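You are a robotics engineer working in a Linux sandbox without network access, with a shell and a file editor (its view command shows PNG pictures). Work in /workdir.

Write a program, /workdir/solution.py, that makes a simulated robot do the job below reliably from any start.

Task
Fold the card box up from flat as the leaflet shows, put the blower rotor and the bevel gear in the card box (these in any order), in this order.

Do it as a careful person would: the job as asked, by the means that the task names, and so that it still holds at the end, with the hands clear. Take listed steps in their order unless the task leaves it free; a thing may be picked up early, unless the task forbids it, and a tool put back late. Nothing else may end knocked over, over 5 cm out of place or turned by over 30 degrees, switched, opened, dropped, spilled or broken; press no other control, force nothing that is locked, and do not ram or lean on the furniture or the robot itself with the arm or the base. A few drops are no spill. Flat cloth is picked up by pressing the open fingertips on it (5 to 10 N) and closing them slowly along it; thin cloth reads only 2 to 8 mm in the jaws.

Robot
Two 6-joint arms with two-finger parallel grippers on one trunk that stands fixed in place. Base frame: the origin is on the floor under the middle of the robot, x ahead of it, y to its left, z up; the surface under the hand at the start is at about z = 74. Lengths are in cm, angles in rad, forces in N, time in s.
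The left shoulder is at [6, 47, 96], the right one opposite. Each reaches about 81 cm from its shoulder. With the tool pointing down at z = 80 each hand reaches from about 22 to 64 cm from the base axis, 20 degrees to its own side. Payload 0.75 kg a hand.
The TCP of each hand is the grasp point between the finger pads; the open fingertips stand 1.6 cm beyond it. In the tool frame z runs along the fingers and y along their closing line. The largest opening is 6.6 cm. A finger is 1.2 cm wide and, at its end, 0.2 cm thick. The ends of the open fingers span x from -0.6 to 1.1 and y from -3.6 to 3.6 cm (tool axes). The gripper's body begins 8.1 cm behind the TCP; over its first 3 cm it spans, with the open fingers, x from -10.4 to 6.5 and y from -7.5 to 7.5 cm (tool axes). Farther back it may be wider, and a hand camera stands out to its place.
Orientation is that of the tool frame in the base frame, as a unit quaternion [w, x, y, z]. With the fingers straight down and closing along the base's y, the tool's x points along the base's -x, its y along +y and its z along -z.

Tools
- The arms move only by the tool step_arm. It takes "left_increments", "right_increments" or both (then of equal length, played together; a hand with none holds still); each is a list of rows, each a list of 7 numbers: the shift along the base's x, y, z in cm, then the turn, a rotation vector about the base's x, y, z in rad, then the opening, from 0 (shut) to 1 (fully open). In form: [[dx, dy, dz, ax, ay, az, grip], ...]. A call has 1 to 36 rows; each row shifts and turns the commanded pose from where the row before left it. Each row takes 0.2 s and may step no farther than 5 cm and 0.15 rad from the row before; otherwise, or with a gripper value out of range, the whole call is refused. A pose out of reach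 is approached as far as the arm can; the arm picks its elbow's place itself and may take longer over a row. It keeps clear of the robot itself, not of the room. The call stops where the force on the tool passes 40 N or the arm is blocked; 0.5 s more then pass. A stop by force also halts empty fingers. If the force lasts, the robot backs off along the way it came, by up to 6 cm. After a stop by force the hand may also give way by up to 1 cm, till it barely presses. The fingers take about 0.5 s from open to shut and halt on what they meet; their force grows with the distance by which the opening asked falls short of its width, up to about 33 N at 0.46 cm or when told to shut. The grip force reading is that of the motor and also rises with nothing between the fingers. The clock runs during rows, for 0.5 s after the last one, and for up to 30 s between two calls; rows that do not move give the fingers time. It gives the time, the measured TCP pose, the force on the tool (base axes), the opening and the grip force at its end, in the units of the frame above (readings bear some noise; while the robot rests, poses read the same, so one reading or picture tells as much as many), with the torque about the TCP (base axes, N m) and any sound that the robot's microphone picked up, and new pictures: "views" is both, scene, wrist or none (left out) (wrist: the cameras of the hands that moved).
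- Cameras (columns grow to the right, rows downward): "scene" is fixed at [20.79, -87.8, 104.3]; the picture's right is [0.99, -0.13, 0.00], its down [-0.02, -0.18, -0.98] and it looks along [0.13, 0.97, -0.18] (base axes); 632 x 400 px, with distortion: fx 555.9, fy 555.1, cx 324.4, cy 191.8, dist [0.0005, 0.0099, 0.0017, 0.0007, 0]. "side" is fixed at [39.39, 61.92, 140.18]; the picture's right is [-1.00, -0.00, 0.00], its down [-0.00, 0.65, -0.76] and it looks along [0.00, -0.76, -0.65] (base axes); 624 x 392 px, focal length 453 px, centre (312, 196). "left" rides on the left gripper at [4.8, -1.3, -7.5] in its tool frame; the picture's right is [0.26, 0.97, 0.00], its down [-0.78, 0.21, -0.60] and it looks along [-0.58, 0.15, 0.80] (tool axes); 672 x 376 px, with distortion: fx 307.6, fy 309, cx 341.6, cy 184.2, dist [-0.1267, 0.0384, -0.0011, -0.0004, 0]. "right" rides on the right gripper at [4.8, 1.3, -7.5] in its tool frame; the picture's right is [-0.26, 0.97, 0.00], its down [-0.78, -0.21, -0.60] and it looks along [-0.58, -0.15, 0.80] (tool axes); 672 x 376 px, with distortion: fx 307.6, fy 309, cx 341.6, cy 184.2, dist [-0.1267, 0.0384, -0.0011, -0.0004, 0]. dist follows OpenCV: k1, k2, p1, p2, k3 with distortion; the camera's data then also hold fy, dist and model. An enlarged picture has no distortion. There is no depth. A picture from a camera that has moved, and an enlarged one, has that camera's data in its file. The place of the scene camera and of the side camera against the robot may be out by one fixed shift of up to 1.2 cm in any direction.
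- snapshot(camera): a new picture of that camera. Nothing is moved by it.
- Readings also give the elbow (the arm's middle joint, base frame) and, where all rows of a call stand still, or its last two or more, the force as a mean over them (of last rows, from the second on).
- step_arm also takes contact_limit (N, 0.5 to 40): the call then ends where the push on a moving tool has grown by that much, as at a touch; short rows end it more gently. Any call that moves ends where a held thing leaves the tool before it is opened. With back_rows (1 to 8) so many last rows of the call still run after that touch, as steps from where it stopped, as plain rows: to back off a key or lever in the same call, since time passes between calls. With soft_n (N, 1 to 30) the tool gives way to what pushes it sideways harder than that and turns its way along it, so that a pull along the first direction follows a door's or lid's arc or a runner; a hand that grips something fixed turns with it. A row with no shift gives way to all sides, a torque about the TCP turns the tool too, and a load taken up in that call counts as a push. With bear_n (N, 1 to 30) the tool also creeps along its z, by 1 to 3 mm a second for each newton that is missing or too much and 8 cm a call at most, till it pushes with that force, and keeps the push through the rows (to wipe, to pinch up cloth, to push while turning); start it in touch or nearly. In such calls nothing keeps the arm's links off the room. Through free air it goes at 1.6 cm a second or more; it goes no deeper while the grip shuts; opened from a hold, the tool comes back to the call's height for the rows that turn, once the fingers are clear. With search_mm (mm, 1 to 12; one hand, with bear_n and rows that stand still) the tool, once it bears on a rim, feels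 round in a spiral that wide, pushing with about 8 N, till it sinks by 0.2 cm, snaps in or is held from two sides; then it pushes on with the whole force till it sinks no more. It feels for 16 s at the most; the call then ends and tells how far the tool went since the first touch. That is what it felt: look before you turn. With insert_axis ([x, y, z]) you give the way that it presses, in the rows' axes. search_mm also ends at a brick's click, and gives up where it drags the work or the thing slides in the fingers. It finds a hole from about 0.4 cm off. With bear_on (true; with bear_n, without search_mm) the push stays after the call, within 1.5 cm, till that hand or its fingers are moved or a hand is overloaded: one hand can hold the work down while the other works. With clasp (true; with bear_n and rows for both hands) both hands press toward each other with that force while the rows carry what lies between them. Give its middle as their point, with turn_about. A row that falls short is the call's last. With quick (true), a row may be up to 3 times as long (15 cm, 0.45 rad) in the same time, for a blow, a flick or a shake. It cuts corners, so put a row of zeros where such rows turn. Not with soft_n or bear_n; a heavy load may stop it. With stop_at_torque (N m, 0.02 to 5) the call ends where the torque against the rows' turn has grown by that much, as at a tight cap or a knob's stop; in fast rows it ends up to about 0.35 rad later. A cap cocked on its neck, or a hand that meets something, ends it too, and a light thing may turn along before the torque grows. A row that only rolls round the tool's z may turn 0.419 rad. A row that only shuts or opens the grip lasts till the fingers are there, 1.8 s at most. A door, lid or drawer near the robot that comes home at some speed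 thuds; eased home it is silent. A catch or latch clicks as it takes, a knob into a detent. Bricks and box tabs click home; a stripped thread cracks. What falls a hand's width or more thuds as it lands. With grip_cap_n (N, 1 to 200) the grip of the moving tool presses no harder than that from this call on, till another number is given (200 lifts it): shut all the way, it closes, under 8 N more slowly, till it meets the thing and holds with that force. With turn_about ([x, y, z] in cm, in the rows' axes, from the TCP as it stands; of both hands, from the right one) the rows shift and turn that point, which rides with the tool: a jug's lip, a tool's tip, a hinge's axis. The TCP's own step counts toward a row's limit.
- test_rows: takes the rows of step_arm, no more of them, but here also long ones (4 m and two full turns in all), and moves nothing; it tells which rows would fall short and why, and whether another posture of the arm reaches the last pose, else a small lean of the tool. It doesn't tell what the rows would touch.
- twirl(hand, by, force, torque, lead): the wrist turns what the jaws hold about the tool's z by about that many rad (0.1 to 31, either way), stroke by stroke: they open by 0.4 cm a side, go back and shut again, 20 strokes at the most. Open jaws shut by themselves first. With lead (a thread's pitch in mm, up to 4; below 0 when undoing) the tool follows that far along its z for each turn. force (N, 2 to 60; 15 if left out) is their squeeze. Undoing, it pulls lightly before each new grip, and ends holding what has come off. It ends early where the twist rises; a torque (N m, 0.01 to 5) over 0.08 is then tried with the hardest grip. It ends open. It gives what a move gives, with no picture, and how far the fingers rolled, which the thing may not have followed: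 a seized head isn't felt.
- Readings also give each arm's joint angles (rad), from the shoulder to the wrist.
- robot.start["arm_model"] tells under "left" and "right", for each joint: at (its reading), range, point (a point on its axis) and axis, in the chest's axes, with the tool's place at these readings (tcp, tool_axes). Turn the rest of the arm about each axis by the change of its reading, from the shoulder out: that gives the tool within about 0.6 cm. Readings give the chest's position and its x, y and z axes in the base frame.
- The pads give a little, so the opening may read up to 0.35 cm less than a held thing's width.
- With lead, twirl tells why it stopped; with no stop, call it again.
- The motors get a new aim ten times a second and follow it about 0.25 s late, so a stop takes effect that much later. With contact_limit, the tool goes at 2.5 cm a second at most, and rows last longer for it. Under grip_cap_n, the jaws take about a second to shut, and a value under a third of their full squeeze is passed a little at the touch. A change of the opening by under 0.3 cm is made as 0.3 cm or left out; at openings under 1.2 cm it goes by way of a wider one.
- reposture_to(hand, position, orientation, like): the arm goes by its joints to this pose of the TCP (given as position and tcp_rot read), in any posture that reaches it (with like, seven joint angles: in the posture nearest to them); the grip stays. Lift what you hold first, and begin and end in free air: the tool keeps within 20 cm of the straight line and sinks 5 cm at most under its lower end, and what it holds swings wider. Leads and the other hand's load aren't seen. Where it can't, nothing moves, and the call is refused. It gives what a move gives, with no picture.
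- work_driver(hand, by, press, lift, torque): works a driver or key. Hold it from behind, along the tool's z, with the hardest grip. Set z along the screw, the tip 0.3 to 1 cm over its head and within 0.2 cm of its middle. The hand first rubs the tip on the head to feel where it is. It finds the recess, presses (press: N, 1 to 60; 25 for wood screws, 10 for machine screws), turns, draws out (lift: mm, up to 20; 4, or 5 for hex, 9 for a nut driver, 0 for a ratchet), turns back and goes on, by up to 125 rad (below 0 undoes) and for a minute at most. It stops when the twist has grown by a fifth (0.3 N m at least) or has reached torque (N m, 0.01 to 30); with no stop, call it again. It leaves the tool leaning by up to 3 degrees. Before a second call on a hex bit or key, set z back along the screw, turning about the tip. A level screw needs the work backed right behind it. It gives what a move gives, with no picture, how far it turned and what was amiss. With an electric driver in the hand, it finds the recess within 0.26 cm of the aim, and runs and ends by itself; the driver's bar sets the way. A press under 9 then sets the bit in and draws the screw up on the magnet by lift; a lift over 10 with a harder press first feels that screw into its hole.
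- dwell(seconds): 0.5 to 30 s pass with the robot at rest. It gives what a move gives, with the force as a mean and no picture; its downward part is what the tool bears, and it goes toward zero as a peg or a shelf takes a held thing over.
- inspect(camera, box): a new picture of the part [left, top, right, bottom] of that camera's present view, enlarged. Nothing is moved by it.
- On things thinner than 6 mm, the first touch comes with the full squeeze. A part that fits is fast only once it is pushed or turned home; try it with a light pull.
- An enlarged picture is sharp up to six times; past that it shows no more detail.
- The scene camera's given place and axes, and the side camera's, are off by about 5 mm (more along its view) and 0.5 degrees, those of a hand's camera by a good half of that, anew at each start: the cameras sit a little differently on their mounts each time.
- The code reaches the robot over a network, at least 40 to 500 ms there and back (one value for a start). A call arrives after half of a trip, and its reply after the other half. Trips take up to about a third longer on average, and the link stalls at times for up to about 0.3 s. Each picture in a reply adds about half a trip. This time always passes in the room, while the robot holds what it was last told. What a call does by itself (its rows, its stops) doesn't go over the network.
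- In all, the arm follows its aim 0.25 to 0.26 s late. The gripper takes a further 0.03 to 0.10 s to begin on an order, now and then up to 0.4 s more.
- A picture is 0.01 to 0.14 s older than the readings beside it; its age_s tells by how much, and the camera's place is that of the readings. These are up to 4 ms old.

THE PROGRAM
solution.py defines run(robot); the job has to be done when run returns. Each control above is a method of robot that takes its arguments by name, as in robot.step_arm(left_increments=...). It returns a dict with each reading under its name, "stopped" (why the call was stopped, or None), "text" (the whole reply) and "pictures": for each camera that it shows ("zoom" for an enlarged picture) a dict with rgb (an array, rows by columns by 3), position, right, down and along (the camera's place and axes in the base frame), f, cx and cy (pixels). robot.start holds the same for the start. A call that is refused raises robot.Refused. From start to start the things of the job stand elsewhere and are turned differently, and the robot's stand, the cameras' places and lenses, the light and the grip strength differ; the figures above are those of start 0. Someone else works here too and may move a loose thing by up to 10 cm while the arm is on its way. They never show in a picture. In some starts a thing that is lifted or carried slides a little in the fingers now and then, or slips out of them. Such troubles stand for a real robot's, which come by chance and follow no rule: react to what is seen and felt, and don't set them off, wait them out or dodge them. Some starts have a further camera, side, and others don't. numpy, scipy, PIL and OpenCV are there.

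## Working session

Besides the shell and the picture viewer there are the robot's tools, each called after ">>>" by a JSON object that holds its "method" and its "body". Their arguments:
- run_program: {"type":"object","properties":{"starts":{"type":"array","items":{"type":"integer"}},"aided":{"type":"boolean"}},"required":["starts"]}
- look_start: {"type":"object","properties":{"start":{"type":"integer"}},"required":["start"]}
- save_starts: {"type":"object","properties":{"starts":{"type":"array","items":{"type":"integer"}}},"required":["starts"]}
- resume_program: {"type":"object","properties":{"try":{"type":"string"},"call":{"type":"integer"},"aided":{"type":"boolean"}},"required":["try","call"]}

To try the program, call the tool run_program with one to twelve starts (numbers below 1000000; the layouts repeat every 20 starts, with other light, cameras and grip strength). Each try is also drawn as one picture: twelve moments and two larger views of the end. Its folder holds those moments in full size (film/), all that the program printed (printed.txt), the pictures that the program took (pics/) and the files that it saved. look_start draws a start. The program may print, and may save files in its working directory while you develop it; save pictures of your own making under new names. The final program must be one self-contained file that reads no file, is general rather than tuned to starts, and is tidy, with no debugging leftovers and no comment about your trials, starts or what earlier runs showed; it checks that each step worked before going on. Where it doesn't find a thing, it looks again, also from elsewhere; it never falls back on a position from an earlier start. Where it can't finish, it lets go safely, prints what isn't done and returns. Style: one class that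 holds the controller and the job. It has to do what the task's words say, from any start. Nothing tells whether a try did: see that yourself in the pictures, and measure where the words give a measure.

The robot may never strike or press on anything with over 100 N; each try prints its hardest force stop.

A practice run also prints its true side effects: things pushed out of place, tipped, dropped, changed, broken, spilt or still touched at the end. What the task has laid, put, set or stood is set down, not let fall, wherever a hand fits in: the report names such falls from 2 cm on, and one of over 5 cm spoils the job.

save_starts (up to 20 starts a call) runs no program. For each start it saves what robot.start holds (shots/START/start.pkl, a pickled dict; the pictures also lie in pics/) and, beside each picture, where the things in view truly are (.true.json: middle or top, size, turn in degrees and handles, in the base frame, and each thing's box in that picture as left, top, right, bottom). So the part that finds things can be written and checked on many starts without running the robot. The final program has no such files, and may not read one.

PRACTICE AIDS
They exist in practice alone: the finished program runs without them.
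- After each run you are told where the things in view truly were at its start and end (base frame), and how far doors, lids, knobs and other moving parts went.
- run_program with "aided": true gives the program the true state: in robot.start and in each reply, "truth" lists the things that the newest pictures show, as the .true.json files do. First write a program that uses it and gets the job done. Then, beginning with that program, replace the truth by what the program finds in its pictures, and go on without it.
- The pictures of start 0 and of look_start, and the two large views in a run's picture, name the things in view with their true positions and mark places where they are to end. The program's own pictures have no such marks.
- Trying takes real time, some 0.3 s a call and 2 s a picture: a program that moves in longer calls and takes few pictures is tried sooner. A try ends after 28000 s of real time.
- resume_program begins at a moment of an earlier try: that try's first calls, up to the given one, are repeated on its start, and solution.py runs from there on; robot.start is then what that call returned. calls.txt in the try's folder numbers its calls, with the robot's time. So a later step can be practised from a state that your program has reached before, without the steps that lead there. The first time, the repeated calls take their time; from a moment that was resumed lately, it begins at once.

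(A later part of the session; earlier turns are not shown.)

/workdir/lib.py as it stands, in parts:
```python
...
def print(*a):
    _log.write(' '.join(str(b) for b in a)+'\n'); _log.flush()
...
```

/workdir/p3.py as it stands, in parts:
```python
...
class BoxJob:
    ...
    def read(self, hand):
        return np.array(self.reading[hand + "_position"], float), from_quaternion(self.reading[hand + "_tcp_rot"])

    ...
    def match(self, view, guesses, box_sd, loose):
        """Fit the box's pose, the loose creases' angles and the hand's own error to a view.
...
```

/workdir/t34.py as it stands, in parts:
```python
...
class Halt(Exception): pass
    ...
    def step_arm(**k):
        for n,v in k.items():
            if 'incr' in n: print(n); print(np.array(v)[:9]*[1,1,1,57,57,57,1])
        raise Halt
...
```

```bash
cd /workdir && grep -n "def " p3.py | sed -n '45,90p' | cut -c1-60 | tr '\n' ' '; echo; awk '/def pinch_wall/,/def crease_flap/' p3.py | grep -v '#D$' | cut -c1-170; awk '/def next_step/,0' p3.py | grep -v '#D$' | cut -c1-170; cp probe.py solution.py
```

```text
332:    def view_end(self, end, side, loose, guesses=({},)): 344:    def judge(self): 349:    def clear_hands(self, slant): 362:    def views_from(self, *stations): 372:    def survey(self): 411:    def states(self): 420:    def pressing_spot(self, hand, spots, least, goal): 432:    def hover(self, hand, x, y, axes, grip=0.0): 439:    def bear(self, newtons, *hands): 447:    def brace(self, against=NO_PUSH): 453:    def hold(self, spot, grip=0.0): 466:    def slide_blank(self): 488:    def pinch_wall(self, hand, side=1): 507:    def carry(self, hand, goal): 519:    def straighten(self, x): 527:    def wall_tool(self, side, points, yaw, lean_x, lean_ 530:    def open_wall(self, side): 535: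        def at(radius, height): 565:    def raise_wall(self, side): 571:        def carrying(a, gap=-0.25): 579:        def bend(angles, shares): 607:    def square_walls(self, end): 624:    def pressable(self, end): 628:    def fold_ear(self, side, end, peak=136): 638:        def arc(angle): 642:        def at(angle, opening, newtons): 647:        def ahead(angle): 672:    def crease_flap(self, end): 679:        def at(point): 682:        def carrying(rise, roll): 686:        def bend(states, newtons, shift=0.0): 726:    def roll_flap(self, end): 753:    def turn_in(self, end, axes): 757:        def at(point, opening=OPEN): 760:        def face(rise, roll): 763:        def pushing(rise, roll): 767:        def backing(y, share=0.0): 784:    def pinch_tabs(self, end, axes): 803:    def press_top(self, end): 823:    def part_tool(self, name): 831:    def pick_part(self, name): 861:    def place_part(self, name): 882:    def placing(self, x, slack=1.0): 889:    def next_step(self): 910:    def work(self): 929:    def finish(self, trouble): 
    def pinch_wall(self, hand, side=1):
        """Take a long wall between the fingers, upright."""
        if self.pinching == (hand, side) and self.opening(hand) > 0.08:
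            return
        s = own_side(hand)
        spot = np.array([6.85 * side, 3.5 * s, 3.2])
        self.withdraw(other(hand), 22)
        choice = self.first_reachable(hand, [spot, spot + 9 * EZ], [(90 * s, side, lean * s) for lean in range(18, 35, 4)])
        self.travel(hand, self.world(spot + [-2 * side, 0, 9]), self.tool(*choice), 1)
        self.look(hand, (1, 1, 3), {index: 2 for index in map(wall, WALLS) if self.angles[index] > 10})
        axes = self.tool(*choice)
        self.pinching = hand, side
        self.move(**{hand: [(self.world(spot) - 5 * axes[:, 2], axes, 0.6), (self.world(spot),)]})
        self.move(rebase=False, grip_cap_n=200, **{hand: [(None, None, 0), ()]})
        self.anchor(hand)
        if self.opening(hand) < 0.08:
            raise RuntimeError("the fingers missed the wall")

    def carry(self, hand, goal):
        """Slide and turn the box to this pose, round the tray's corner, by the wall that the hand pinches; then keep it down."""
        if np.linalg.norm((goal - self.box) * [1, 1, 0.3]) > 1.7:
            (point, axes), spot, frame = self.target(hand), self.local(self.pose(hand)[0]), self.frame()
            corner = np.r_[self.box[0], goal[1:]] if goal[1] > self.box[1] else np.r_[goal[0], self.box[1], goal[2]]
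            way = [(None, None, None, NO_PUSH)]
            for self.box in corner, np.array(goal, float):
                way.append((np.r_[self.world(spot)[:2], point[2]], self.frame() @ frame.T @ axes))
            self.move(speed=1.5, spin=0.06, rebase=False, **{hand: way})
        self.go(hand, push=-7 * EZ, rebase=False)

    def straighten(self, x):
        """Take a partly folded box by its back wall and set it straight in front of the robot, at this x."""
        self.pinch_wall("left")
        self.carry("left", self.station(x))
        self.view_end(1, 0, {})

    # ---- The long walls ----

    def wall_tool(self, side, points, yaw, lean_x, lean_y):
        return self.first_reachable("left", points, [(yaw - less, lean_x * side, lean_y + more) for more in (0, 10) for less in (0, 10, 20)])

    def open_wall(self, side):
        """Catch a flat wall's edge with a finger's lowest corner and turn it up, so that it springs back to a gap over the table."""
        self.hold((0.5 * side, -13.5), grip=1)
        choice = self.wall_tool(side, [[10.2 * side, -9.3, 1], [6 * side, -9.3, 4], [11 * side, -9.3, 7]], 90 + 13 * side, 7, 8)

        def at(radius, height):
            return self.by_finger([(6.65 + radius) * side, -9.3, height], self.tool(*choice), side * EX)

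        self.travel("left", at(WALL_LENGTH - 1, 8), self.tool(*choice), 1, 9)
        self.look("left", (1, 1, 3), {wall(side): 2}, [{}, {wall(side): 22}][:self.tries["open_wall", side]])
        if self.angles[wall(side)] > 12:
            return
        self.angles[wall(side)] = 0
        axes, inward = self.tool(*choice), self.frame() @ [-side, -0.3, 0]  # toward the holding hand, so that the card does not turn
        self.go("left", at(WALL_LENGTH + 0.45, 3), axes)
        self.settle("left", at(WALL_LENGTH + 0.45, 0.6), axes)
        self.move(rebase=False, left=[(at(WALL_LENGTH + 0.45, 0), axes), (None, None, None, -7 * EZ)])
        floor = (self.pose("left")[0] - at(0, 0))[2]
        way = [(at(WALL_LENGTH, floor), None, None, n * inward - d * EZ) for n, d in ((4, 8), (8, 8), (9, 6), (9, 3.5), (9, 1))]
        newtons = 10 - side + 2 * min(self.tries["open_wall", side] - 1, 2)  # friction lifts the edge: push harder after a slip
        for a in (2, 5, 9, 14, 20, 26, 32, 38, 44, 50, 56):
            radial, tangent = inward * cos(a) - EZ * sin(a), inward * sin(a) + EZ * cos(a)
            way.append((at(WALL_LENGTH * cos(a), floor + WALL_LENGTH * sin(a)), None, None,
                        newtons * min(1, 1.35 - a / 80) * radial + 3 * min(a / 10, 1) * tangent))
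        for step in way:
            self.move(rebase=False, left=[step], right=[self.brace(0.65 * step[3])])
        self.move(rebase=False, right=[self.brace()],
                  left=[(at(WALL_LENGTH + 1, WALL_LENGTH * sin(56)), None, None, NO_PUSH), (at(WALL_LENGTH + 1.5, 7),)])
        self.aim["left"] = self.read("left")
        self.look("left", (0.7, 0.7, 3), {wall(side): 8}, [{wall(side): a} for a in (2, 14, 26)])
        if self.angles[wall(side)] < 10:
            self.angles[wall(side)] = min(self.angles[wall(side)], 2)

    def raise_wall(self, side):
        """Put one finger under a wall's raised edge and carry the wall well past upright, from where it springs back."""
        index, peak = wall(side), 149 - 2 * side
        self.hold((-1.2 * side, -9.2))
        choice = self.wall_tool(side, [[10.5 * side, -2.5, 1], [3 * side, -2.5, 6], [-1.5 * side, -2.5, 2]], 90, 12.5 + 1.5 * side, 12)

        def carrying(a, gap=-0.25):
            if a > 75:
                radius, height = (WALL_LENGTH - 1.35) * cos(a) + 0.15 * sin(a), (WALL_LENGTH - 1.35) * sin(a) - 0.15 * cos(a)
            else:
                below = min(1.35, WALL_LENGTH * sin(a) - 0.15)
                radius, height = WALL_LENGTH * cos(a) - below * 0.25 + gap, WALL_LENGTH * sin(a) - below
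            return self.by_finger([(6.65 + radius) * side, -2.5, HALF_CARD + height], self.tool(*choice), side * EX)

        def bend(angles, shares):
            inward, held = self.frame() @ [-side, -0.45, 0], self.pose("right")[0]
            pushes = [share * (WALL_MOMENT / (WALL_LENGTH - 1.35 * (a > 75)) * (EZ * cos(a) + inward * sin(a)) + 3 * max(cos(1.3 * a), 0) * inward)
                      for a, share in zip(angles, shares)]
            self.move(speed=1.2, rebase=False, left=[(carrying(a), None, None, push) for a, push in zip(angles, pushes)],
                      right=[self.brace(0.7 * push) for push in pushes])
            self.box[:2] += (self.pose("right")[0] - held)[:2]

        self.travel("left", carrying(self.angles[index], 0.8) + 7 * EZ, self.tool(*choice), 1, 7)
        self.look("left", loose={index: 3}, guesses=[{}, {index: 1}][:self.tries["raise_wall", side]])
        start = self.angles[index]
        if not 10 < start < UPRIGHT:
            return
        gap = np.interp(start, (30, 70), (1.0, 1.8))
        self.go("left", carrying(start, gap + 0.8) + 3.2 * EZ, self.tool(*choice))
        self.look("left", (0.5, 0.5, 0.5))
        self.settle("left", carrying(start, gap), self.tool(*choice))
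        for part in np.array_split(np.linspace(start, peak, 18), 6):
            bend(part, np.minimum((part - start) / 20, 1))
        self.keep(14)
        bend(np.linspace(peak, 89, 7), np.linspace(0.8, 0, 7))
        self.move(left=[(carrying(75, 1), None, None, NO_PUSH), (carrying(75, 1) + 4 * EZ,), (self.world([0, 1, 13]),)])
        ears = [ear(side, end) for end in (-1, 1)]
        self.look("left", (1, 1, 4), {index: 6, **dict.fromkeys(ears, 3)}, [{}, {index: 60}, {index: 85, **dict.fromkeys(ears, -10)}])

    def square_walls(self, end):
        """Set the long walls, which sag outward as their ears are folded, upright again: one hand pinches, the other pushes."""
        hand, holder = hand_at(end), hand_at(-end)
        self.pinch_wall(holder)
        self.carry(holder, self.station())
        self.view_end(end, -1, {wall(side): 4 for side in WALLS})
        axes = self.tool(*self.first_reachable(hand, [[-3, 7 * end, 3], [-6, 7 * end, 9]], [(90 * end, 0, lean * end) for lean in range(18, 40, 3)]))
        start, stop = (self.by_finger([x, 7 * end, 4], axes, -EX) for x in (-9.2, -6.75))
        self.travel(hand, start, axes, 1, 9)
        self.go(hand, stop, push=1.5 * self.frame() @ EX, speed=1, rebase=False)
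        self.keep(1)
        self.move(**{hand: [((start + stop) / 2, None, None, NO_PUSH), (start + 5 * EZ,)]})
        self.angles, self.squared = self.changed({wall(side): 86 for side in WALLS}), True

    # ---- The ears ----

    def pressable(self, end):
        """Whether the hand at the other end can hold the box by pressing on its floor."""
        return end > 0 and ear(-1, -1) not in self.tucked

    def fold_ear(self, side, end, peak=136):
        """Push an ear round its crease with one fingertip, low down and near its end, so that its wall stays put."""
        hand, index = hand_at(end), ear(side, end)
        if self.pressable(end):
            self.hold((1.2, -9.2))
        else:
            self.pinch_wall(other(hand))
            self.carry(other(hand), self.station((NEAR if side > 0 else FAR) - 1.2))
        self.view_end(end, side, {wall(1): 4, wall(-1): 4, ear(1, end): 5, ear(-1, end): 5})

        def arc(angle):
            reach = np.interp(angle, (0, 70), (5.0, 4.35))  # the way rises a little, or the ear's end digs into the floor
            return self.on_panel(index, [8.2 * side, (10.5 + reach) * end, 0], {index: angle, wall(side): 83 - 2 * side})

        def at(angle, opening, newtons):
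            axes = self.tool(choice[0], side * np.interp(angle, (20, 110), (8, -12)), *choice[2:])
            push = newtons * self.frame() @ unit(arc(angle + 1) - arc(angle))
            return self.by_finger(arc(angle), axes, side * EX, opening), axes, opening / OPEN, push

        def ahead(angle):
            return at(angle, np.interp(angle, (-28, 0, 50, 86, 116), (OPEN, 5, 3.3, 3.3, 0)), 2 * (angle > -10))

        swings = [(lean, (lean - 12) * (side < 0)) for lean in range(12, 41, 4)]
        choice = self.first_reachable(hand, [arc(90), arc(peak) + [0.6, -end, 0]],
                                      [((90 - swing) * end, -12 * side, lean * end, swing * end) for lean, swing in swings])
        top = self.on_panel(index, [12.9 * side, 15.5 * end, 0], {index: min(self.angles[index], -15)})
        axes = ahead(-28)[1]
        beyond, beside = (self.by_finger([top[0] + 1.5 * side, y * end, 1.7], axes, side * EX) for y in (18.3, 15.5))
        self.fold = end, side, {wall(side): 4, index: 8}, [{index: a} for a in (85, 45, -10)]
        self.tucked, self.squared = self.tucked - {index}, False
        self.travel(hand, beyond + 5 * EZ, axes, 1)
        self.move(speed=2, **{hand: [(beyond,), (beside,)]})
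        for part in np.array_split(np.linspace(-16, peak, 16), 4):
            self.move(rebase=False, **{hand: [ahead(a) for a in part]})
        went_round = np.linalg.norm(self.pose(hand)[0] - self.target(hand)[0]) < 2
        self.keep(10)
        self.move(**{hand: [at(a, 1.5 * (a < 70), 0) for a in np.linspace(peak - 15, 65, 5)]})
        if went_round:
            self.tucked.add(index)
        self.judge()

    # ---- The end walls ----

    def crease_flap(self, end):
    def next_step(self):
        """The first step that is not done yet, as a method and its arguments."""
        if self.fold:
            return self.placing(NEAR, 2) or (self.judge,)
        for side in WALLS:
            angle = self.angles[wall(side)]
            if angle < UPRIGHT and max(self.angles[ear(side, end)] for end in (-1, 1)) < 30:
                return self.placing(NEAR if side > 0 else FAR) or (self.open_wall if angle < 10 else self.raise_wall, side)
        for side, end in EARS:
            if self.angles[ear(side, end)] < 62 or ear(side, end) not in self.tucked:
                return (self.pressable(end) and self.placing(FAR)) or (self.fold_ear, side, end)
        for end in (-1, 1):
            if end not in self.locked:
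                flat = self.angles[outer(end):][:3].sum() < 50
                method = self.square_walls if not self.squared else self.crease_flap if flat else self.roll_flap
                return (end > 0 and self.placing(NEAR, 2)) or (method, end)
        for name in PARTS:
            if name not in self.packed:
                return self.placing(NEAR, 2) or (self.place_part if self.carried() == name else self.pick_part, name)
        return None

    def work(self):
        """Do step after step. Returns why the job could not be finished, or None."""
        trouble = "a step would not work"
        while True:
            step = self.next_step() if self.seen else (self.survey,)
            if step is None:
                return None
            name = step[0].__name__, *step[1:]
            self.tries[name] += 1
            if self.tries[name] > {"survey": 24, "straighten": 10, "open_wall": 10}.get(name[0], 6):
                return trouble
            try:
                step[0](*step[1:])
                self.refusals *= name[0] in ("survey", "straighten", "slide_blank")
            except (RuntimeError, self.robot.Refused) as error:
                trouble, self.seen = str(error), False

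    def finish(self, trouble):
        """Set down what is still held, take the hands away and say how far the job got."""
        for attempt in range(3):
            try:
                if self.carried():
                    self.travel("right", self.parts[self.taken] + self.foot * EZ, self.pose("right")[1], None)
                self.taken = None
                self.clear_hands(attempt)
                self.move(**{hand: [(np.array([30, 26 * own_side(hand), TABLE + 24]), DOWN, 1)] for hand in HANDS})
                break
            except (RuntimeError, self.robot.Refused):
                continue
        left = ["the box is not fully folded"] * (len(self.locked) < 2)
        left += [f"the {name} is not in the box" for name in PARTS if name not in self.packed]
        print(f"Not done: {'; '.join(left)} ({trouble})." if left else "The box is folded and both parts are in it.")


def run(robot):
    job = BoxJob(robot)
    job.finish(job.work())
```

>>> {"method": "resume_program", "body": {"try": "110_start129", "call": 298, "aided": true}}

```text
start 129: the program ran to its end; ended at 491 s after 6 calls; force stops 0; side effects: om box back is still touched; picture: runs/112_start129/film.png
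truly, at the start (base frame, cm): card box middle [34.0, 18.9, 74.1], turned -67.0 degrees; blower rotor middle [38.0, -21.6, 75.7], turned -68.0 degrees; card box inside top [34.4, 19.0, 74.3], turned -67.0 degrees; bevel gear middle [45.5, -18.6, 75.6], turned -68.0 degrees; order tray middle [41.8, -20.1, 74.6], turned -68.0 degrees; card box right inner wall middle [42.1, -0.4, 74.1], turned to 0.0 degrees (shut 90.0, open 0.0); card box right front ear middle [30.3, 2.7, 74.1], turned to 0.0 degrees (shut 90.0, open 0.0); card box right wall top middle [40.8, 2.8, 74.1], turned to 0.0 degrees (shut 90.0, open 0.0); card box back wall middle [43.0, 22.7, 74.1], turned to 0.0 degrees (shut 90.0, open 0.0); card box right outer wall middle [39.4, 6.0, 74.1], turned to 0.0 degrees (shut 90.0, open 0.0); card box front wall middle [24.9, 15.0, 74.1], turned to 0.0 degrees (shut 90.0, open 0.0); card box left outer wall middle [28.5, 31.8, 74.1], turned to 0.0 degrees (shut 90.0, open 0.0); card box left back ear middle [37.6, 35.0, 74.1], turned to 0.0 degrees (shut 90.0, open 0.0); card box right back ear middle [48.1, 10.2, 74.1], turned to 0.0 degrees (shut 90.0, open 0.0); card box left wall top middle [27.2, 35.0, 74.1], turned to 0.0 degrees (shut 90.0, open 0.0); card box left front ear middle [19.8, 27.5, 74.1], turned to 0.0 degrees (shut 90.0, open 0.0)
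truly, at the end (base frame, cm): card box middle [33.9, 8.6, 74.2], turned -95.0 degrees; blower rotor middle [38.0, -21.6, 75.7], turned -68.0 degrees; card box inside top [34.3, 8.6, 74.3], turned -95.0 degrees; bevel gear middle [45.5, -18.6, 75.6], turned -68.0 degrees; card box back wall middle [40.6, 8.0, 77.3], turned to 87.5 degrees (shut 90.0, open 0.0); card box left back ear middle [38.5, 18.6, 77.3], turned to 92.8 degrees (shut 90.0, open 0.0); card box right inner wall middle [32.6, -7.4, 82.5], turned to 1.4 degrees (shut 90.0, open 0.0); card box left outer wall middle [35.0, 22.6, 74.2], turned to 0.6 degrees (shut 90.0, open 0.0); card box left front ear middle [30.0, 19.6, 78.0], turned to 87.6 degrees (shut 90.0, open 0.0); card box right back ear middle [36.9, -1.5, 77.3], turned to 103.0 degrees (shut 90.0, open 0.0); card box right wall top middle [32.6, -6.4, 79.2], turned to 23.5 degrees (shut 90.0, open 0.0); card box front wall middle [26.2, 9.2, 77.2], turned to 71.8 degrees (shut 90.0, open 0.0); card box right front ear middle [28.1, -2.4, 77.9], turned to 72.0 degrees (shut 90.0, open 0.0); card box left wall top middle [35.3, 26.0, 74.2], turned to 0.1 degrees (shut 90.0, open 0.0); card box right outer wall middle [32.8, -4.3, 76.5], turned to 48.7 degrees (shut 90.0, open 0.0); card box left inner wall middle [35.6, 29.4, 74.3], turned to -0.1 degrees (shut 90.0, open 0.0)
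truly, parts that move: card box right inner wall turns from 90 (shut) to 0 (open) degrees: 0 at the start, 0 to 14.7 on the way, 1.4 at the end; card box right front ear turns from 90 (shut) to 0 (open) degrees: 0 at the start, -26.3 to 110.7 on the way, 72 at the end; card box right wall top turns from 90 (shut) to 0 (open) degrees: 0 at the start, 0 to 45.1 on the way, 23.5 at the end; card box back wall turns from 90 (shut) to 0 (open) degrees: 0 at the start, 0 to 147 on the way, 87.5 at the end; card box right outer wall turns from 90 (shut) to 0 (open) degrees: 0 at the start, -0.3 to 90.8 on the way, 48.7 at the end; card box front wall turns from 90 (shut) to 0 (open) degrees: 0 at the start, 0 to 145.8 on the way, 71.8 at the end; card box left outer wall turns from 90 (shut) to 0 (open) degrees: 0 at the start, 0 to 2.3 on the way, 0.6 at the end; card box left back ear turns from 90 (shut) to 0 (open) degrees: 0 at the start, -27.9 to 156.1 on the way, 92.8 at the end
[] None
left [41.4 12.1 78.8] [-2.  2.  7.] 0.18
right [32.5  1.3 92.4] [5. 8. 0.] 6.6
{'front wall': 71.8, 'back wall': 87.5, 'right front ear': 72.0, 'left front ear': 87.6, 'right back ear': 103.0, 'left back ear': 92.8, 'right outer wall': 48.7, 'right wall top': 23.5, 'right inner wall': 1.4} [33.9, 8.6, 74.2] -95.0 0
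```

>>> {"method": "resume_program", "body": {"try": "110_start129", "call": 273, "aided": true}}

```text
start 129: the program ran to its end; ended at 451 s after 6 calls; force stops 0; side effects: om box back is still touched; picture: runs/113_start129/film.png
truly, at the start (base frame, cm): card box middle [34.0, 18.9, 74.1], turned -67.0 degrees; blower rotor middle [38.0, -21.6, 75.7], turned -68.0 degrees; card box inside top [34.4, 19.0, 74.3], turned -67.0 degrees; bevel gear middle [45.5, -18.6, 75.6], turned -68.0 degrees; order tray middle [41.8, -20.1, 74.6], turned -68.0 degrees; card box right inner wall middle [42.1, -0.4, 74.1], turned to 0.0 degrees (shut 90.0, open 0.0); card box right front ear middle [30.3, 2.7, 74.1], turned to 0.0 degrees (shut 90.0, open 0.0); card box right wall top middle [40.8, 2.8, 74.1], turned to 0.0 degrees (shut 90.0, open 0.0); card box back wall middle [43.0, 22.7, 74.1], turned to 0.0 degrees (shut 90.0, open 0.0); card box right outer wall middle [39.4, 6.0, 74.1], turned to 0.0 degrees (shut 90.0, open 0.0); card box front wall middle [24.9, 15.0, 74.1], turned to 0.0 degrees (shut 90.0, open 0.0); card box left outer wall middle [28.5, 31.8, 74.1], turned to 0.0 degrees (shut 90.0, open 0.0); card box left back ear middle [37.6, 35.0, 74.1], turned to 0.0 degrees (shut 90.0, open 0.0); card box right back ear middle [48.1, 10.2, 74.1], turned to 0.0 degrees (shut 90.0, open 0.0); card box left wall top middle [27.2, 35.0, 74.1], turned to 0.0 degrees (shut 90.0, open 0.0); card box left front ear middle [19.8, 27.5, 74.1], turned to 0.0 degrees (shut 90.0, open 0.0)
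truly, at the end (base frame, cm): card box middle [30.4, 16.7, 74.3], turned -90.0 degrees; blower rotor middle [38.0, -21.6, 75.7], turned -68.0 degrees; card box inside top [30.8, 16.7, 74.4], turned -90.0 degrees; bevel gear middle [45.5, -18.6, 75.6], turned -68.0 degrees; card box back wall middle [37.2, 16.8, 77.4], turned to 87.5 degrees (shut 90.0, open 0.0); card box right front ear middle [25.4, 4.9, 78.1], turned to 64.6 degrees (shut 90.0, open 0.0); card box right back ear middle [34.3, 7.0, 77.5], turned to 103.0 degrees (shut 90.0, open 0.0); card box left back ear middle [34.1, 27.1, 77.3], turned to 92.8 degrees (shut 90.0, open 0.0); card box right outer wall middle [30.5, 2.7, 74.4], turned to -0.2 degrees (shut 90.0, open 0.0); card box front wall middle [22.7, 16.7, 77.2], turned to 70.3 degrees (shut 90.0, open 0.0); card box right wall top middle [30.5, -0.8, 74.4], turned to 0.3 degrees (shut 90.0, open 0.0); card box left outer wall middle [30.3, 30.7, 74.2], turned to 0.8 degrees (shut 90.0, open 0.0); card box left front ear middle [25.5, 27.3, 78.0], turned to 87.6 degrees (shut 90.0, open 0.0); card box right inner wall middle [30.6, -4.2, 74.5], turned to -0.0 degrees (shut 90.0, open 0.0); card box left wall top middle [30.3, 34.2, 74.2], turned to 0.1 degrees (shut 90.0, open 0.0); card box left inner wall middle [30.3, 37.6, 74.2], turned to -0.1 degrees (shut 90.0, open 0.0)
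truly, parts that move: card box right inner wall turns from 90 (shut) to 0 (open) degrees: 0 at the start, 0 to 0 on the way, -0 at the end; card box right front ear turns from 90 (shut) to 0 (open) degrees: 0 at the start, -26.3 to 110.7 on the way, 64.6 at the end; card box right wall top turns from 90 (shut) to 0 (open) degrees: 0 at the start, 0 to 0.3 on the way, 0.3 at the end; card box back wall turns from 90 (shut) to 0 (open) degrees: 0 at the start, 0 to 147 on the way, 87.5 at the end; card box right outer wall turns from 90 (shut) to 0 (open) degrees: 0 at the start, -0.2 to 2.7 on the way, -0.2 at the end; card box front wall turns from 90 (shut) to 0 (open) degrees: 0 at the start, 0 to 145.8 on the way, 70.3 at the end; card box left outer wall turns from 90 (shut) to 0 (open) degrees: 0 at the start, 0 to 2.3 on the way, 0.8 at the end; card box left back ear turns from 90 (shut) to 0 (open) degrees: 0 at the start, -27.9 to 156.1 on the way, 92.8 at the end
[] None
left [37.6 20.8 78.9] [1. 1. 3.] 0.18
right [28.5  9.7 80. ] [-3. -7.  2.] 6.6
{'front wall': 70.3, 'back wall': 87.5, 'right front ear': 64.6, 'left front ear': 87.6, 'right back ear': 103.0, 'left back ear': 92.8, 'right outer wall': -0.2, 'right wall top': 0.3, 'right inner wall': -0.0} [30.4, 16.7, 74.3] -90.0 1
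```

>>> {"method": "resume_program", "body": {"try": "110_start129", "call": 347, "aided": true}}

```text
start 129: the program ran to its end; ended at 582 s after 6 calls; force stops 0; side effects: om box front is still touched; om box right side is still touched; om box right inner is still touched; picture: runs/114_start129/film.png
truly, at the start (base frame, cm): card box middle [34.0, 18.9, 74.1], turned -67.0 degrees; blower rotor middle [38.0, -21.6, 75.7], turned -68.0 degrees; card box inside top [34.4, 19.0, 74.3], turned -67.0 degrees; bevel gear middle [45.5, -18.6, 75.6], turned -68.0 degrees; order tray middle [41.8, -20.1, 74.6], turned -68.0 degrees; card box right inner wall middle [42.1, -0.4, 74.1], turned to 0.0 degrees (shut 90.0, open 0.0); card box right front ear middle [30.3, 2.7, 74.1], turned to 0.0 degrees (shut 90.0, open 0.0); card box right wall top middle [40.8, 2.8, 74.1], turned to 0.0 degrees (shut 90.0, open 0.0); card box back wall middle [43.0, 22.7, 74.1], turned to 0.0 degrees (shut 90.0, open 0.0); card box right outer wall middle [39.4, 6.0, 74.1], turned to 0.0 degrees (shut 90.0, open 0.0); card box front wall middle [24.9, 15.0, 74.1], turned to 0.0 degrees (shut 90.0, open 0.0); card box left outer wall middle [28.5, 31.8, 74.1], turned to 0.0 degrees (shut 90.0, open 0.0); card box left back ear middle [37.6, 35.0, 74.1], turned to 0.0 degrees (shut 90.0, open 0.0); card box right back ear middle [48.1, 10.2, 74.1], turned to 0.0 degrees (shut 90.0, open 0.0); card box left wall top middle [27.2, 35.0, 74.1], turned to 0.0 degrees (shut 90.0, open 0.0); card box left front ear middle [19.8, 27.5, 74.1], turned to 0.0 degrees (shut 90.0, open 0.0)
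truly, at the end (base frame, cm): card box middle [31.9, 9.9, 74.1], turned -93.0 degrees; blower rotor middle [38.0, -21.6, 75.7], turned -68.0 degrees; card box inside top [32.3, 9.9, 74.3], turned -93.0 degrees; bevel gear middle [45.5, -18.6, 75.6], turned -68.0 degrees; card box right outer wall middle [31.4, -0.9, 77.3], turned to 90.4 degrees (shut 90.0, open 0.0); card box right inner wall middle [31.4, -0.3, 77.7], turned to 119.2 degrees (shut 90.0, open 0.0); card box right back ear middle [35.2, -0.7, 77.3], turned to 90.0 degrees (shut 90.0, open 0.0); card box front wall middle [25.1, 10.2, 77.3], turned to 87.6 degrees (shut 90.0, open 0.0); card box right wall top middle [31.4, -0.5, 80.6], turned to 60.4 degrees (shut 90.0, open 0.0); card box right front ear middle [27.6, -0.4, 77.3], turned to 90.0 degrees (shut 90.0, open 0.0); card box left front ear middle [28.6, 20.7, 77.3], turned to 87.3 degrees (shut 90.0, open 0.0); card box back wall middle [38.6, 9.6, 77.3], turned to 87.8 degrees (shut 90.0, open 0.0); card box left back ear middle [36.1, 20.1, 77.3], turned to 92.4 degrees (shut 90.0, open 0.0); card box left outer wall middle [32.5, 23.9, 74.2], turned to 0.2 degrees (shut 90.0, open 0.0); card box left wall top middle [32.7, 27.4, 74.2], turned to 0.8 degrees (shut 90.0, open 0.0); card box left inner wall middle [32.9, 30.8, 74.3], turned to 0.7 degrees (shut 90.0, open 0.0)
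truly, parts that move: card box right inner wall turns from 90 (shut) to 0 (open) degrees: 0 at the start, 0 to 126 on the way, 119.2 at the end; card box right front ear turns from 90 (shut) to 0 (open) degrees: 0 at the start, 0 to 98 on the way, 90 at the end; card box right wall top turns from 90 (shut) to 0 (open) degrees: 0 at the start, 0 to 60.4 on the way, 60.4 at the end; card box back wall turns from 90 (shut) to 0 (open) degrees: 0 at the start, 0 to 88.4 on the way, 87.8 at the end; card box right outer wall turns from 90 (shut) to 0 (open) degrees: 0 at the start, 0 to 91.4 on the way, 90.4 at the end; card box front wall turns from 90 (shut) to 0 (open) degrees: 0 at the start, 0 to 87.6 on the way, 87.6 at the end; card box left outer wall turns from 90 (shut) to 0 (open) degrees: 0 at the start, 0 to 0.7 on the way, 0.2 at the end; card box left back ear turns from 90 (shut) to 0 (open) degrees: 0 at the start, 0 to 92.8 on the way, 92.4 at the end
[] None
left [25.6 14.1 79.1] [2. 1. 6.] 0.18
right [32.2 -0.1 76.5] [-2. -2. 18.] 0.88
{'front wall': 87.6, 'back wall': 87.8, 'right front ear': 90.0, 'left front ear': 87.3, 'right back ear': 90.0, 'left back ear': 92.4, 'right outer wall': 90.4, 'right wall top': 60.3, 'right inner wall': 119.2} [31.9, 9.9, 74.1] -93.0 0
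```

```bash
cd /workdir && cp final_110.bak solution.py; python3 - <<'E'
import cv2, numpy as np
a=cv2.imread('runs/113_start129/a.jpg'); b=cv2.imread('runs/114_start129/a.jpg')
cv2.imwrite('m.jpg',np.vstack([a[:400],b[:400]]))
E
```

```text
(no output)
```

View /workdir/m.jpg

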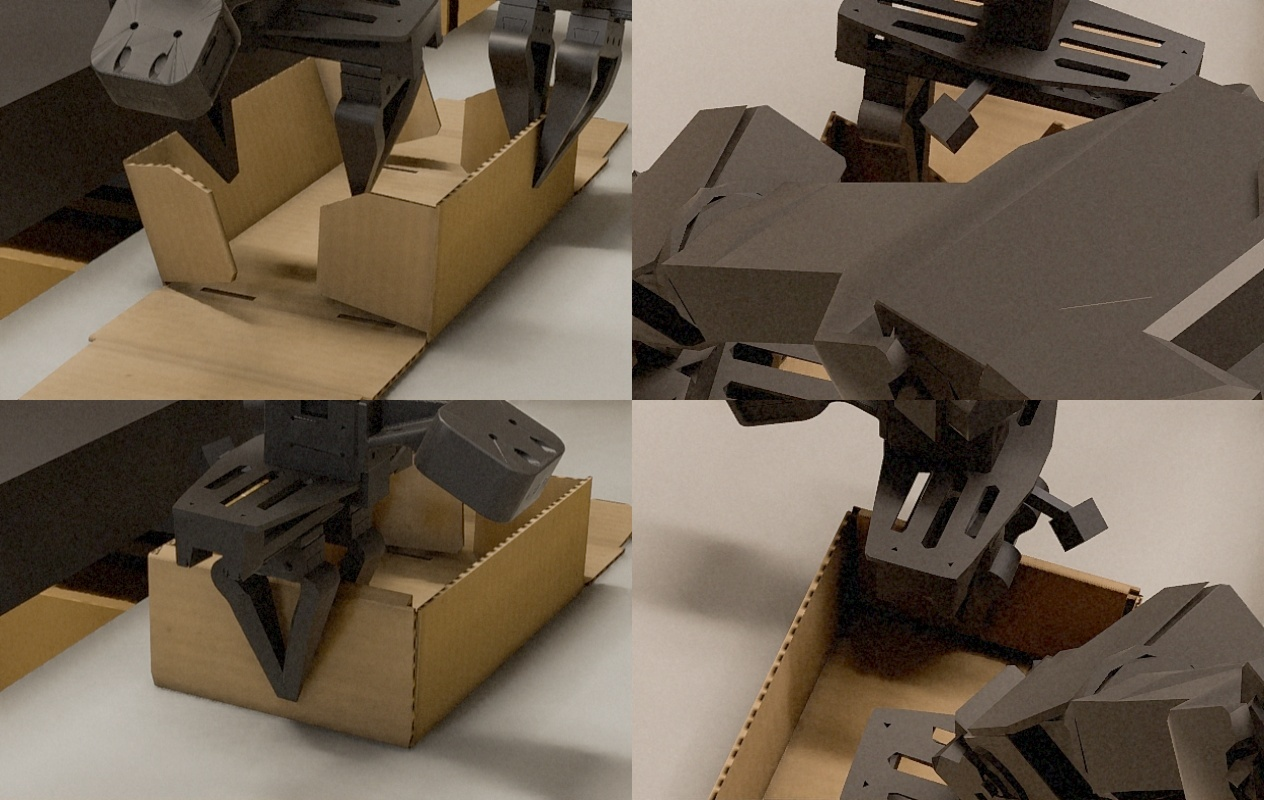

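```bash
cd /workdir && md5sum solution.py final_110.bak && cat > probe2.py <<'E'
import numpy as np
def run(robot):
    def show(tag, r):
        s = robot.snapshot(camera="scene")
        T = {t["name"].replace("card box ", ""): t for t in s.get("truth") or []}
        print(tag, np.round(r["right_position"], 2), np.round(r["right_ft_force"]), r["right_opening"], [T.get(k, {}).get("now") for k in ("right outer wall", "right wall top", "right inner wall")],
              T.get("card box", {}).get("centre"), T.get("card box", {}).get("tilt"), r["stopped"], [l for l in r["text"].splitlines() if l.startswith("heard")])
    show("grip", robot.step_arm(right_increments=[[0] * 7] * 3, grip_cap_n=200))
    for k in range(4):
        show("in", robot.step_arm(right_increments=[[0, 0, 0, -0.06, 0, 0, 0], [0] * 7], turn_about=[0, 0, -1.0]))
    for k in range(2):
        show("back", robot.step_arm(right_increments=[[0, 0, 0, 0.12, 0, 0, 0], [0] * 7], turn_about=[0, 0, -1.0]))
    show("open", robot.step_arm(right_increments=[[0, 0, 0.5, 0, 0, 0, 0.6]] + [[0, 0, 0, 0, 0, 0, 0.6]] * 3))
E
cp probe2.py solution.py
```

```text
fa17da9eaa40800a22cd6a62e9020437  solution.py
fa17da9eaa40800a22cd6a62e9020437  final_110.bak
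```

>>> {"method": "resume_program", "body": {"try": "110_start129", "call": 347, "aided": true}}

```text
start 129: the program ran to its end; ended at 590 s after 16 calls; force stops 1, the hardest at 40 N; side effects: om box front is still touched; om box right inner is still touched; picture: runs/115_start129/film.png
truly, at the start (base frame, cm): card box middle [34.0, 18.9, 74.1], turned -67.0 degrees; blower rotor middle [38.0, -21.6, 75.7], turned -68.0 degrees; card box inside top [34.4, 19.0, 74.3], turned -67.0 degrees; bevel gear middle [45.5, -18.6, 75.6], turned -68.0 degrees; order tray middle [41.8, -20.1, 74.6], turned -68.0 degrees; card box right inner wall middle [42.1, -0.4, 74.1], turned to 0.0 degrees (shut 90.0, open 0.0); card box right front ear middle [30.3, 2.7, 74.1], turned to 0.0 degrees (shut 90.0, open 0.0); card box right wall top middle [40.8, 2.8, 74.1], turned to 0.0 degrees (shut 90.0, open 0.0); card box back wall middle [43.0, 22.7, 74.1], turned to 0.0 degrees (shut 90.0, open 0.0); card box right outer wall middle [39.4, 6.0, 74.1], turned to 0.0 degrees (shut 90.0, open 0.0); card box front wall middle [24.9, 15.0, 74.1], turned to 0.0 degrees (shut 90.0, open 0.0); card box left outer wall middle [28.5, 31.8, 74.1], turned to 0.0 degrees (shut 90.0, open 0.0); card box left back ear middle [37.6, 35.0, 74.1], turned to 0.0 degrees (shut 90.0, open 0.0); card box right back ear middle [48.1, 10.2, 74.1], turned to 0.0 degrees (shut 90.0, open 0.0); card box left wall top middle [27.2, 35.0, 74.1], turned to 0.0 degrees (shut 90.0, open 0.0); card box left front ear middle [19.8, 27.5, 74.1], turned to 0.0 degrees (shut 90.0, open 0.0)
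truly, at the end (base frame, cm): card box middle [31.9, 9.9, 74.2], turned -93.0 degrees; blower rotor middle [38.0, -21.6, 75.7], turned -68.0 degrees; card box inside top [32.3, 9.9, 74.3], turned -93.0 degrees; bevel gear middle [45.5, -18.6, 75.6], turned -68.0 degrees; card box right outer wall middle [31.4, -0.9, 77.3], turned to 90.0 degrees (shut 90.0, open 0.0); card box right inner wall middle [31.4, 0.1, 77.7], turned to 116.4 degrees (shut 90.0, open 0.0); card box front wall middle [25.1, 10.2, 77.3], turned to 87.7 degrees (shut 90.0, open 0.0); card box right wall top middle [31.4, -0.6, 80.6], turned to 56.5 degrees (shut 90.0, open 0.0); card box left front ear middle [28.6, 20.7, 77.3], turned to 87.3 degrees (shut 90.0, open 0.0); card box back wall middle [38.6, 9.6, 77.3], turned to 87.8 degrees (shut 90.0, open 0.0); card box left back ear middle [36.1, 20.1, 77.3], turned to 92.4 degrees (shut 90.0, open 0.0); card box left outer wall middle [32.5, 23.9, 74.2], turned to 0.2 degrees (shut 90.0, open 0.0); card box left wall top middle [32.7, 27.4, 74.2], turned to 0.8 degrees (shut 90.0, open 0.0); card box left inner wall middle [32.8, 30.8, 74.3], turned to 0.7 degrees (shut 90.0, open 0.0); order tray middle [41.8, -20.1, 74.6], turned -68.0 degrees; box leaflet middle [66.8, 7.7, 87.3], turned -92.0 degrees
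truly, parts that move: card box right inner wall turns from 90 (shut) to 0 (open) degrees: 0 at the start, 0 to 119.5 on the way, 116.4 at the end; card box right front ear turns from 90 (shut) to 0 (open) degrees: 0 at the start, 0 to 0 on the way, 0 at the end; card box right wall top turns from 90 (shut) to 0 (open) degrees: 0 at the start, 0 to 64.7 on the way, 56.5 at the end; card box back wall turns from 90 (shut) to 0 (open) degrees: 0 at the start, 0 to 87.9 on the way, 87.8 at the end; card box right outer wall turns from 90 (shut) to 0 (open) degrees: 0 at the start, 0 to 90.4 on the way, 90 at the end; card box front wall turns from 90 (shut) to 0 (open) degrees: 0 at the start, 0 to 87.7 on the way, 87.7 at the end; card box left outer wall turns from 90 (shut) to 0 (open) degrees: 0 at the start, 0 to 0.2 on the way, 0.2 at the end; card box left back ear turns from 90 (shut) to 0 (open) degrees: 0 at the start, 0 to 92.4 on the way, 92.4 at the end
grip [32.14 -0.08 76.41] [ 1.  0. 18.] 0.83 [90.4, 60.6, 119.0] [31.9, 9.9, 74.1] 0 None []
in [ 3.214e+01 -2.000e-02  7.637e+01] [-2. -3. 16.] 0.82 [90.3, 61.5, 118.2] [31.9, 9.9, 74.1] 0 None []
in [32.15  0.09 76.31] [-2. -3. 15.] 0.84 [90.3, 62.8, 116.9] [31.9, 9.9, 74.1] 0 None []
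in [32.15  0.13 76.24] [-4. -5. 15.] 0.92 [90.4, 64.0, 115.8] [31.9, 9.9, 74.1] 0 None []
in [32.17  0.09 76.17] [ -4. -10.  15.] 1.24 [90.4, 64.7, 115.2] [31.9, 9.9, 74.1] 0 None []
back [32.16  0.09 76.18] [ 2.  3. 16.] 0.85 [90.3, 64.2, 115.7] [31.9, 9.9, 74.1] 0 None []
back [ 3.215e+01 -7.000e-02  7.619e+01] [ 2.  3. 16.] 0.83 [90.2, 63.6, 116.2] [31.9, 9.9, 74.1] 0 None []
open [31.98 -0.36 75.7 ] [1. 3. 1.] 2.82 [90.0, 56.5, 116.6] [31.9, 9.9, 74.2] 0 stopped in row 2 (right hand): the force on the tool passed its limit at 40 N (the readings are from after the stop); the commanded pose is now the measured one []
```

```bash
cd /workdir && cp final_110.bak solution.py; for d in runs/0[89]*_start* runs/10[0-3]_start*; do [ -f $d/log.txt ] && awk -v d=$d '/^STEP/{on=($3=="square_walls"); if(on){t=$0; sub(/.*\| /,"",t); split(t,a," ")}; if(prev && !on){u=$0; sub(/.*\| /,"",u); split(u,b," "); print d, "true", a[1], a[2], "seen", seen, "after", b[1], b[2]}; prev=on} on && /^ look/{s=$0; sub(/.*\] /,"",s); split(s,c," "); seen=c[1] " " c[2]}' $d/log.txt; done | grep "true F" | cut -c6- | tail -50
```

```text
080_start5 true F75 B88 seen F72 B87 after F84 B88
080_start8 true F76 B89 seen F75 B88 after F85 B89
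080_start9 true F74 B88 seen F72 B88 after F83 B88
081_start4 true F80 B89 seen F80 B88 after F80 B89
081_start4 true F80 B89 seen F80 B89 after F80 B89
081_start4 true F80 B89 seen F80 B89 after F80 B89
081_start4 true F80 B89 seen F80 B88 after F80 B89
083_start10 true F78 B89 seen F77 B88 after F88 B89
083_start11 true F79 B90 seen F79 B90 after F90 B90
083_start12 true F78 B88 seen F75 B87 after F89 B88
083_start15 true F78 B89 seen F76 B86 after F87 B89
083_start16 true F80 B90 seen F77 B89 after F88 B90
083_start18 true F76 B88 seen F74 B90 after F84 B89
083_start19 true F80 B88 seen F76 B88 after F87 B89
083_start4 true F74 B89 seen F74 B88 after F83 B89
083_start8 true F77 B89 seen F76 B88 after F88 B89
083_start9 true F80 B88 seen F78 B88 after F90 B88
086_start18 true F85 B90 seen F82 B89 after F91 B90
087_start20 true F81 B87 seen F78 B84 after F89 B87
087_start25 true F81 B89 seen F78 B87 after F87 B89
087_start26 true F77 B88 seen F75 B88 after F87 B88
087_start27 true F78 B88 seen F76 B88 after F85 B88
087_start28 true F77 B89 seen F76 B88 after F87 B89
087_start31 true F80 B88 seen F77 B90 after F88 B89
087_start33 true F80 B88 seen F77 B86 after F88 B88
087_start34 true F77 B88 seen F76 B88 after F87 B88
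088_start22 true F80 B88 seen F77 B88 after F88 B88
088_start23 true F79 B87 seen F77 B85 after F88 B88
088_start29 true F77 B87 seen F74 B89 after F87 B88
088_start29 true F82 B89 seen F78 B88 after F87 B89
088_start29 true F80 B89 seen F79 B89 after F87 B89
088_start30 true F79 B90 seen F77 B90 after F88 B90
088_start32 true F77 B87 seen F74 B87 after F85 B88
088_start46 true F78 B87 seen F76 B87 after F87 B87
088_start47 true F76 B89 seen F74 B88 after F85 B89
088_start57 true F78 B87 seen F76 B88 after F87 B88
088_start57 true F80 B91 seen F79 B90 after F87 B91
088_start58 true F78 B89 seen F77 B89 after F87 B89
091_start29 true F77 B87 seen F75 B87 after F87 B88
095_start54 true F76 B88 seen F74 B87 after F87 B88
095_start55 true F79 B89 seen F76 B84 after F87 B89
095_start56 true F81 B89 seen F79 B89 after F88 B90
095_start59 true F83 B87 seen F79 B87 after F89 B88
095_start62 true F81 B88 seen F78 B88 after F89 B88
095_start63 true F82 B87 seen F78 B84 after F88 B87
096_start60 true F79 B88 seen F76 B86 after F88 B89
096_start61 true F78 B90 seen F77 B89 after F88 B91
096_start62 true F80 B88 seen F77 B88 after F88 B88
096_start64 true F79 B88 seen F77 B88 after F88 B88
103_start113 true F79 B90 seen F78 B87 after F88 B90
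```

```bash
cd /workdir && cat > rolls.py <<'E'
import glob,re,sys
rows=[]
for f in sorted(glob.glob('runs/*/log.txt')):
    n=int(f.split('/')[1][:3])
    if n<int(sys.argv[1]): continue
    L=open(f).read().split('\n')
    idx=[i for i,l in enumerate(L) if l.startswith('STEP')]+[len(L)]
    for a,b in zip(idx,idx[1:]):
        m=re.match(r'STEP \d+ roll_flap (-?1)',L[a])
        if not m or ' F' not in L[a]: continue
        e=int(m.group(1)); c='R' if e<0 else 'L'; s=c.lower()
        g=lambda l:{k:int(v) for k,v in re.findall(r'\b(F|B|rf|lf|rb|lb|Ro|Rt|Ri|Lo|Lt|Li)(-?\d+)',l)}
        A=g(L[a]); seq=[g(l) for l in L[a+1:b] if l.startswith(('   m',' shut',' down'))]
        cl=sum(l.count('click') for l in L[a+1:b] if 'heard' in l)
        mt=max([x.get(c+'t',0) for x in seq] or [0])
        rows.append((f.split('/')[1],e,A.get('F'),A.get('B'),A.get(s+'f'),A.get(s+'b'),A.get(c+'o'),A.get(c+'t'),A.get(c+'i',0),mt,cl))
print(len(rows),'rolls')
for r in rows:
    if r[-1]<2 or r[-2]<90 or (r[2] or 0)<83 or max(r[4] or 0,r[5] or 0)>93 or min(r[4] or 0,r[5] or 0)<78: print(*r)
E
echo "run end F B earF earB o t i maxtop clicks"; python3 rolls.py 70
```

```text
run end F B earF earB o t i maxtop clicks
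135 rolls
075_start0 -1 86 87 90 90 90 81 98 0 0
075_start0 -1 86 89 90 90 90 81 98 81 0
075_start0 -1 84 88 90 90 90 81 98 0 0
076_start0 -1 82 87 92 89 50 33 2 94 2
076_start0 -1 84 87 90 90 90 80 99 80 0
076_start13 -1 83 87 93 91 50 27 2 95 0
076_start13 -1 84 87 90 90 90 79 100 80 2
079_start1 -1 81 88 89 86 50 28 2 86 0
079_start1 -1 84 88 90 90 90 78 101 80 0
079_start1 -1 84 88 90 90 90 79 100 80 2
079_start14 -1 88 87 90 90 90 85 95 85 0
079_start14 -1 88 90 90 90 90 84 95 84 0
079_start14 -1 88 88 90 90 90 84 95 85 0
079_start2 -1 85 86 90 91 None None 0 0 0
079_start6 -1 82 87 84 92 50 24 1 93 2
079_start6 -1 88 87 90 90 90 88 91 88 0
079_start6 -1 88 91 90 90 90 86 93 86 0
079_start7 -1 84 88 89 94 50 29 2 99 2
080_start4 -1 80 88 94 89 50 28 2 65 0
080_start4 -1 80 89 84 89 40 35 70 112 0
080_start4 -1 80 88 84 89 12 49 43 49 0
080_start4 -1 80 89 94 89 12 48 40 49 0
081_start4 -1 80 88 94 89 50 28 2 65 0
081_start4 -1 80 89 87 89 40 35 71 61 0
081_start4 -1 80 89 84 89 41 35 72 61 0
081_start4 -1 80 89 84 89 41 35 72 61 0
081_start4 -1 80 89 85 89 41 35 72 0 0
082_start4 -1 80 88 94 89 50 28 2 100 2
083_start11 -1 89 89 94 90 50 25 1 100 2
083_start16 -1 87 88 88 94 50 24 1 100 2
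083_start4 -1 82 88 92 89 50 26 2 95 2
083_start9 -1 89 87 89 94 50 24 1 100 2
087_start31 -1 88 88 88 98 50 24 2 99 2
088_start30 -1 87 88 92 95 50 24 1 98 2
088_start57 -1 87 90 94 90 41 38 2 98 2
088_start58 -1 87 87 88 94 50 22 1 99 2
095_start54 -1 87 88 88 94 50 26 1 99 2
095_start56 -1 88 88 90 96 50 26 2 99 2
095_start59 -1 89 87 89 98 50 26 2 100 2
095_start63 -1 88 86 90 98 50 30 2 99 2
096_start60 -1 88 87 92 94 50 34 2 99 2
096_start64 -1 88 87 90 96 50 23 1 99 2
```

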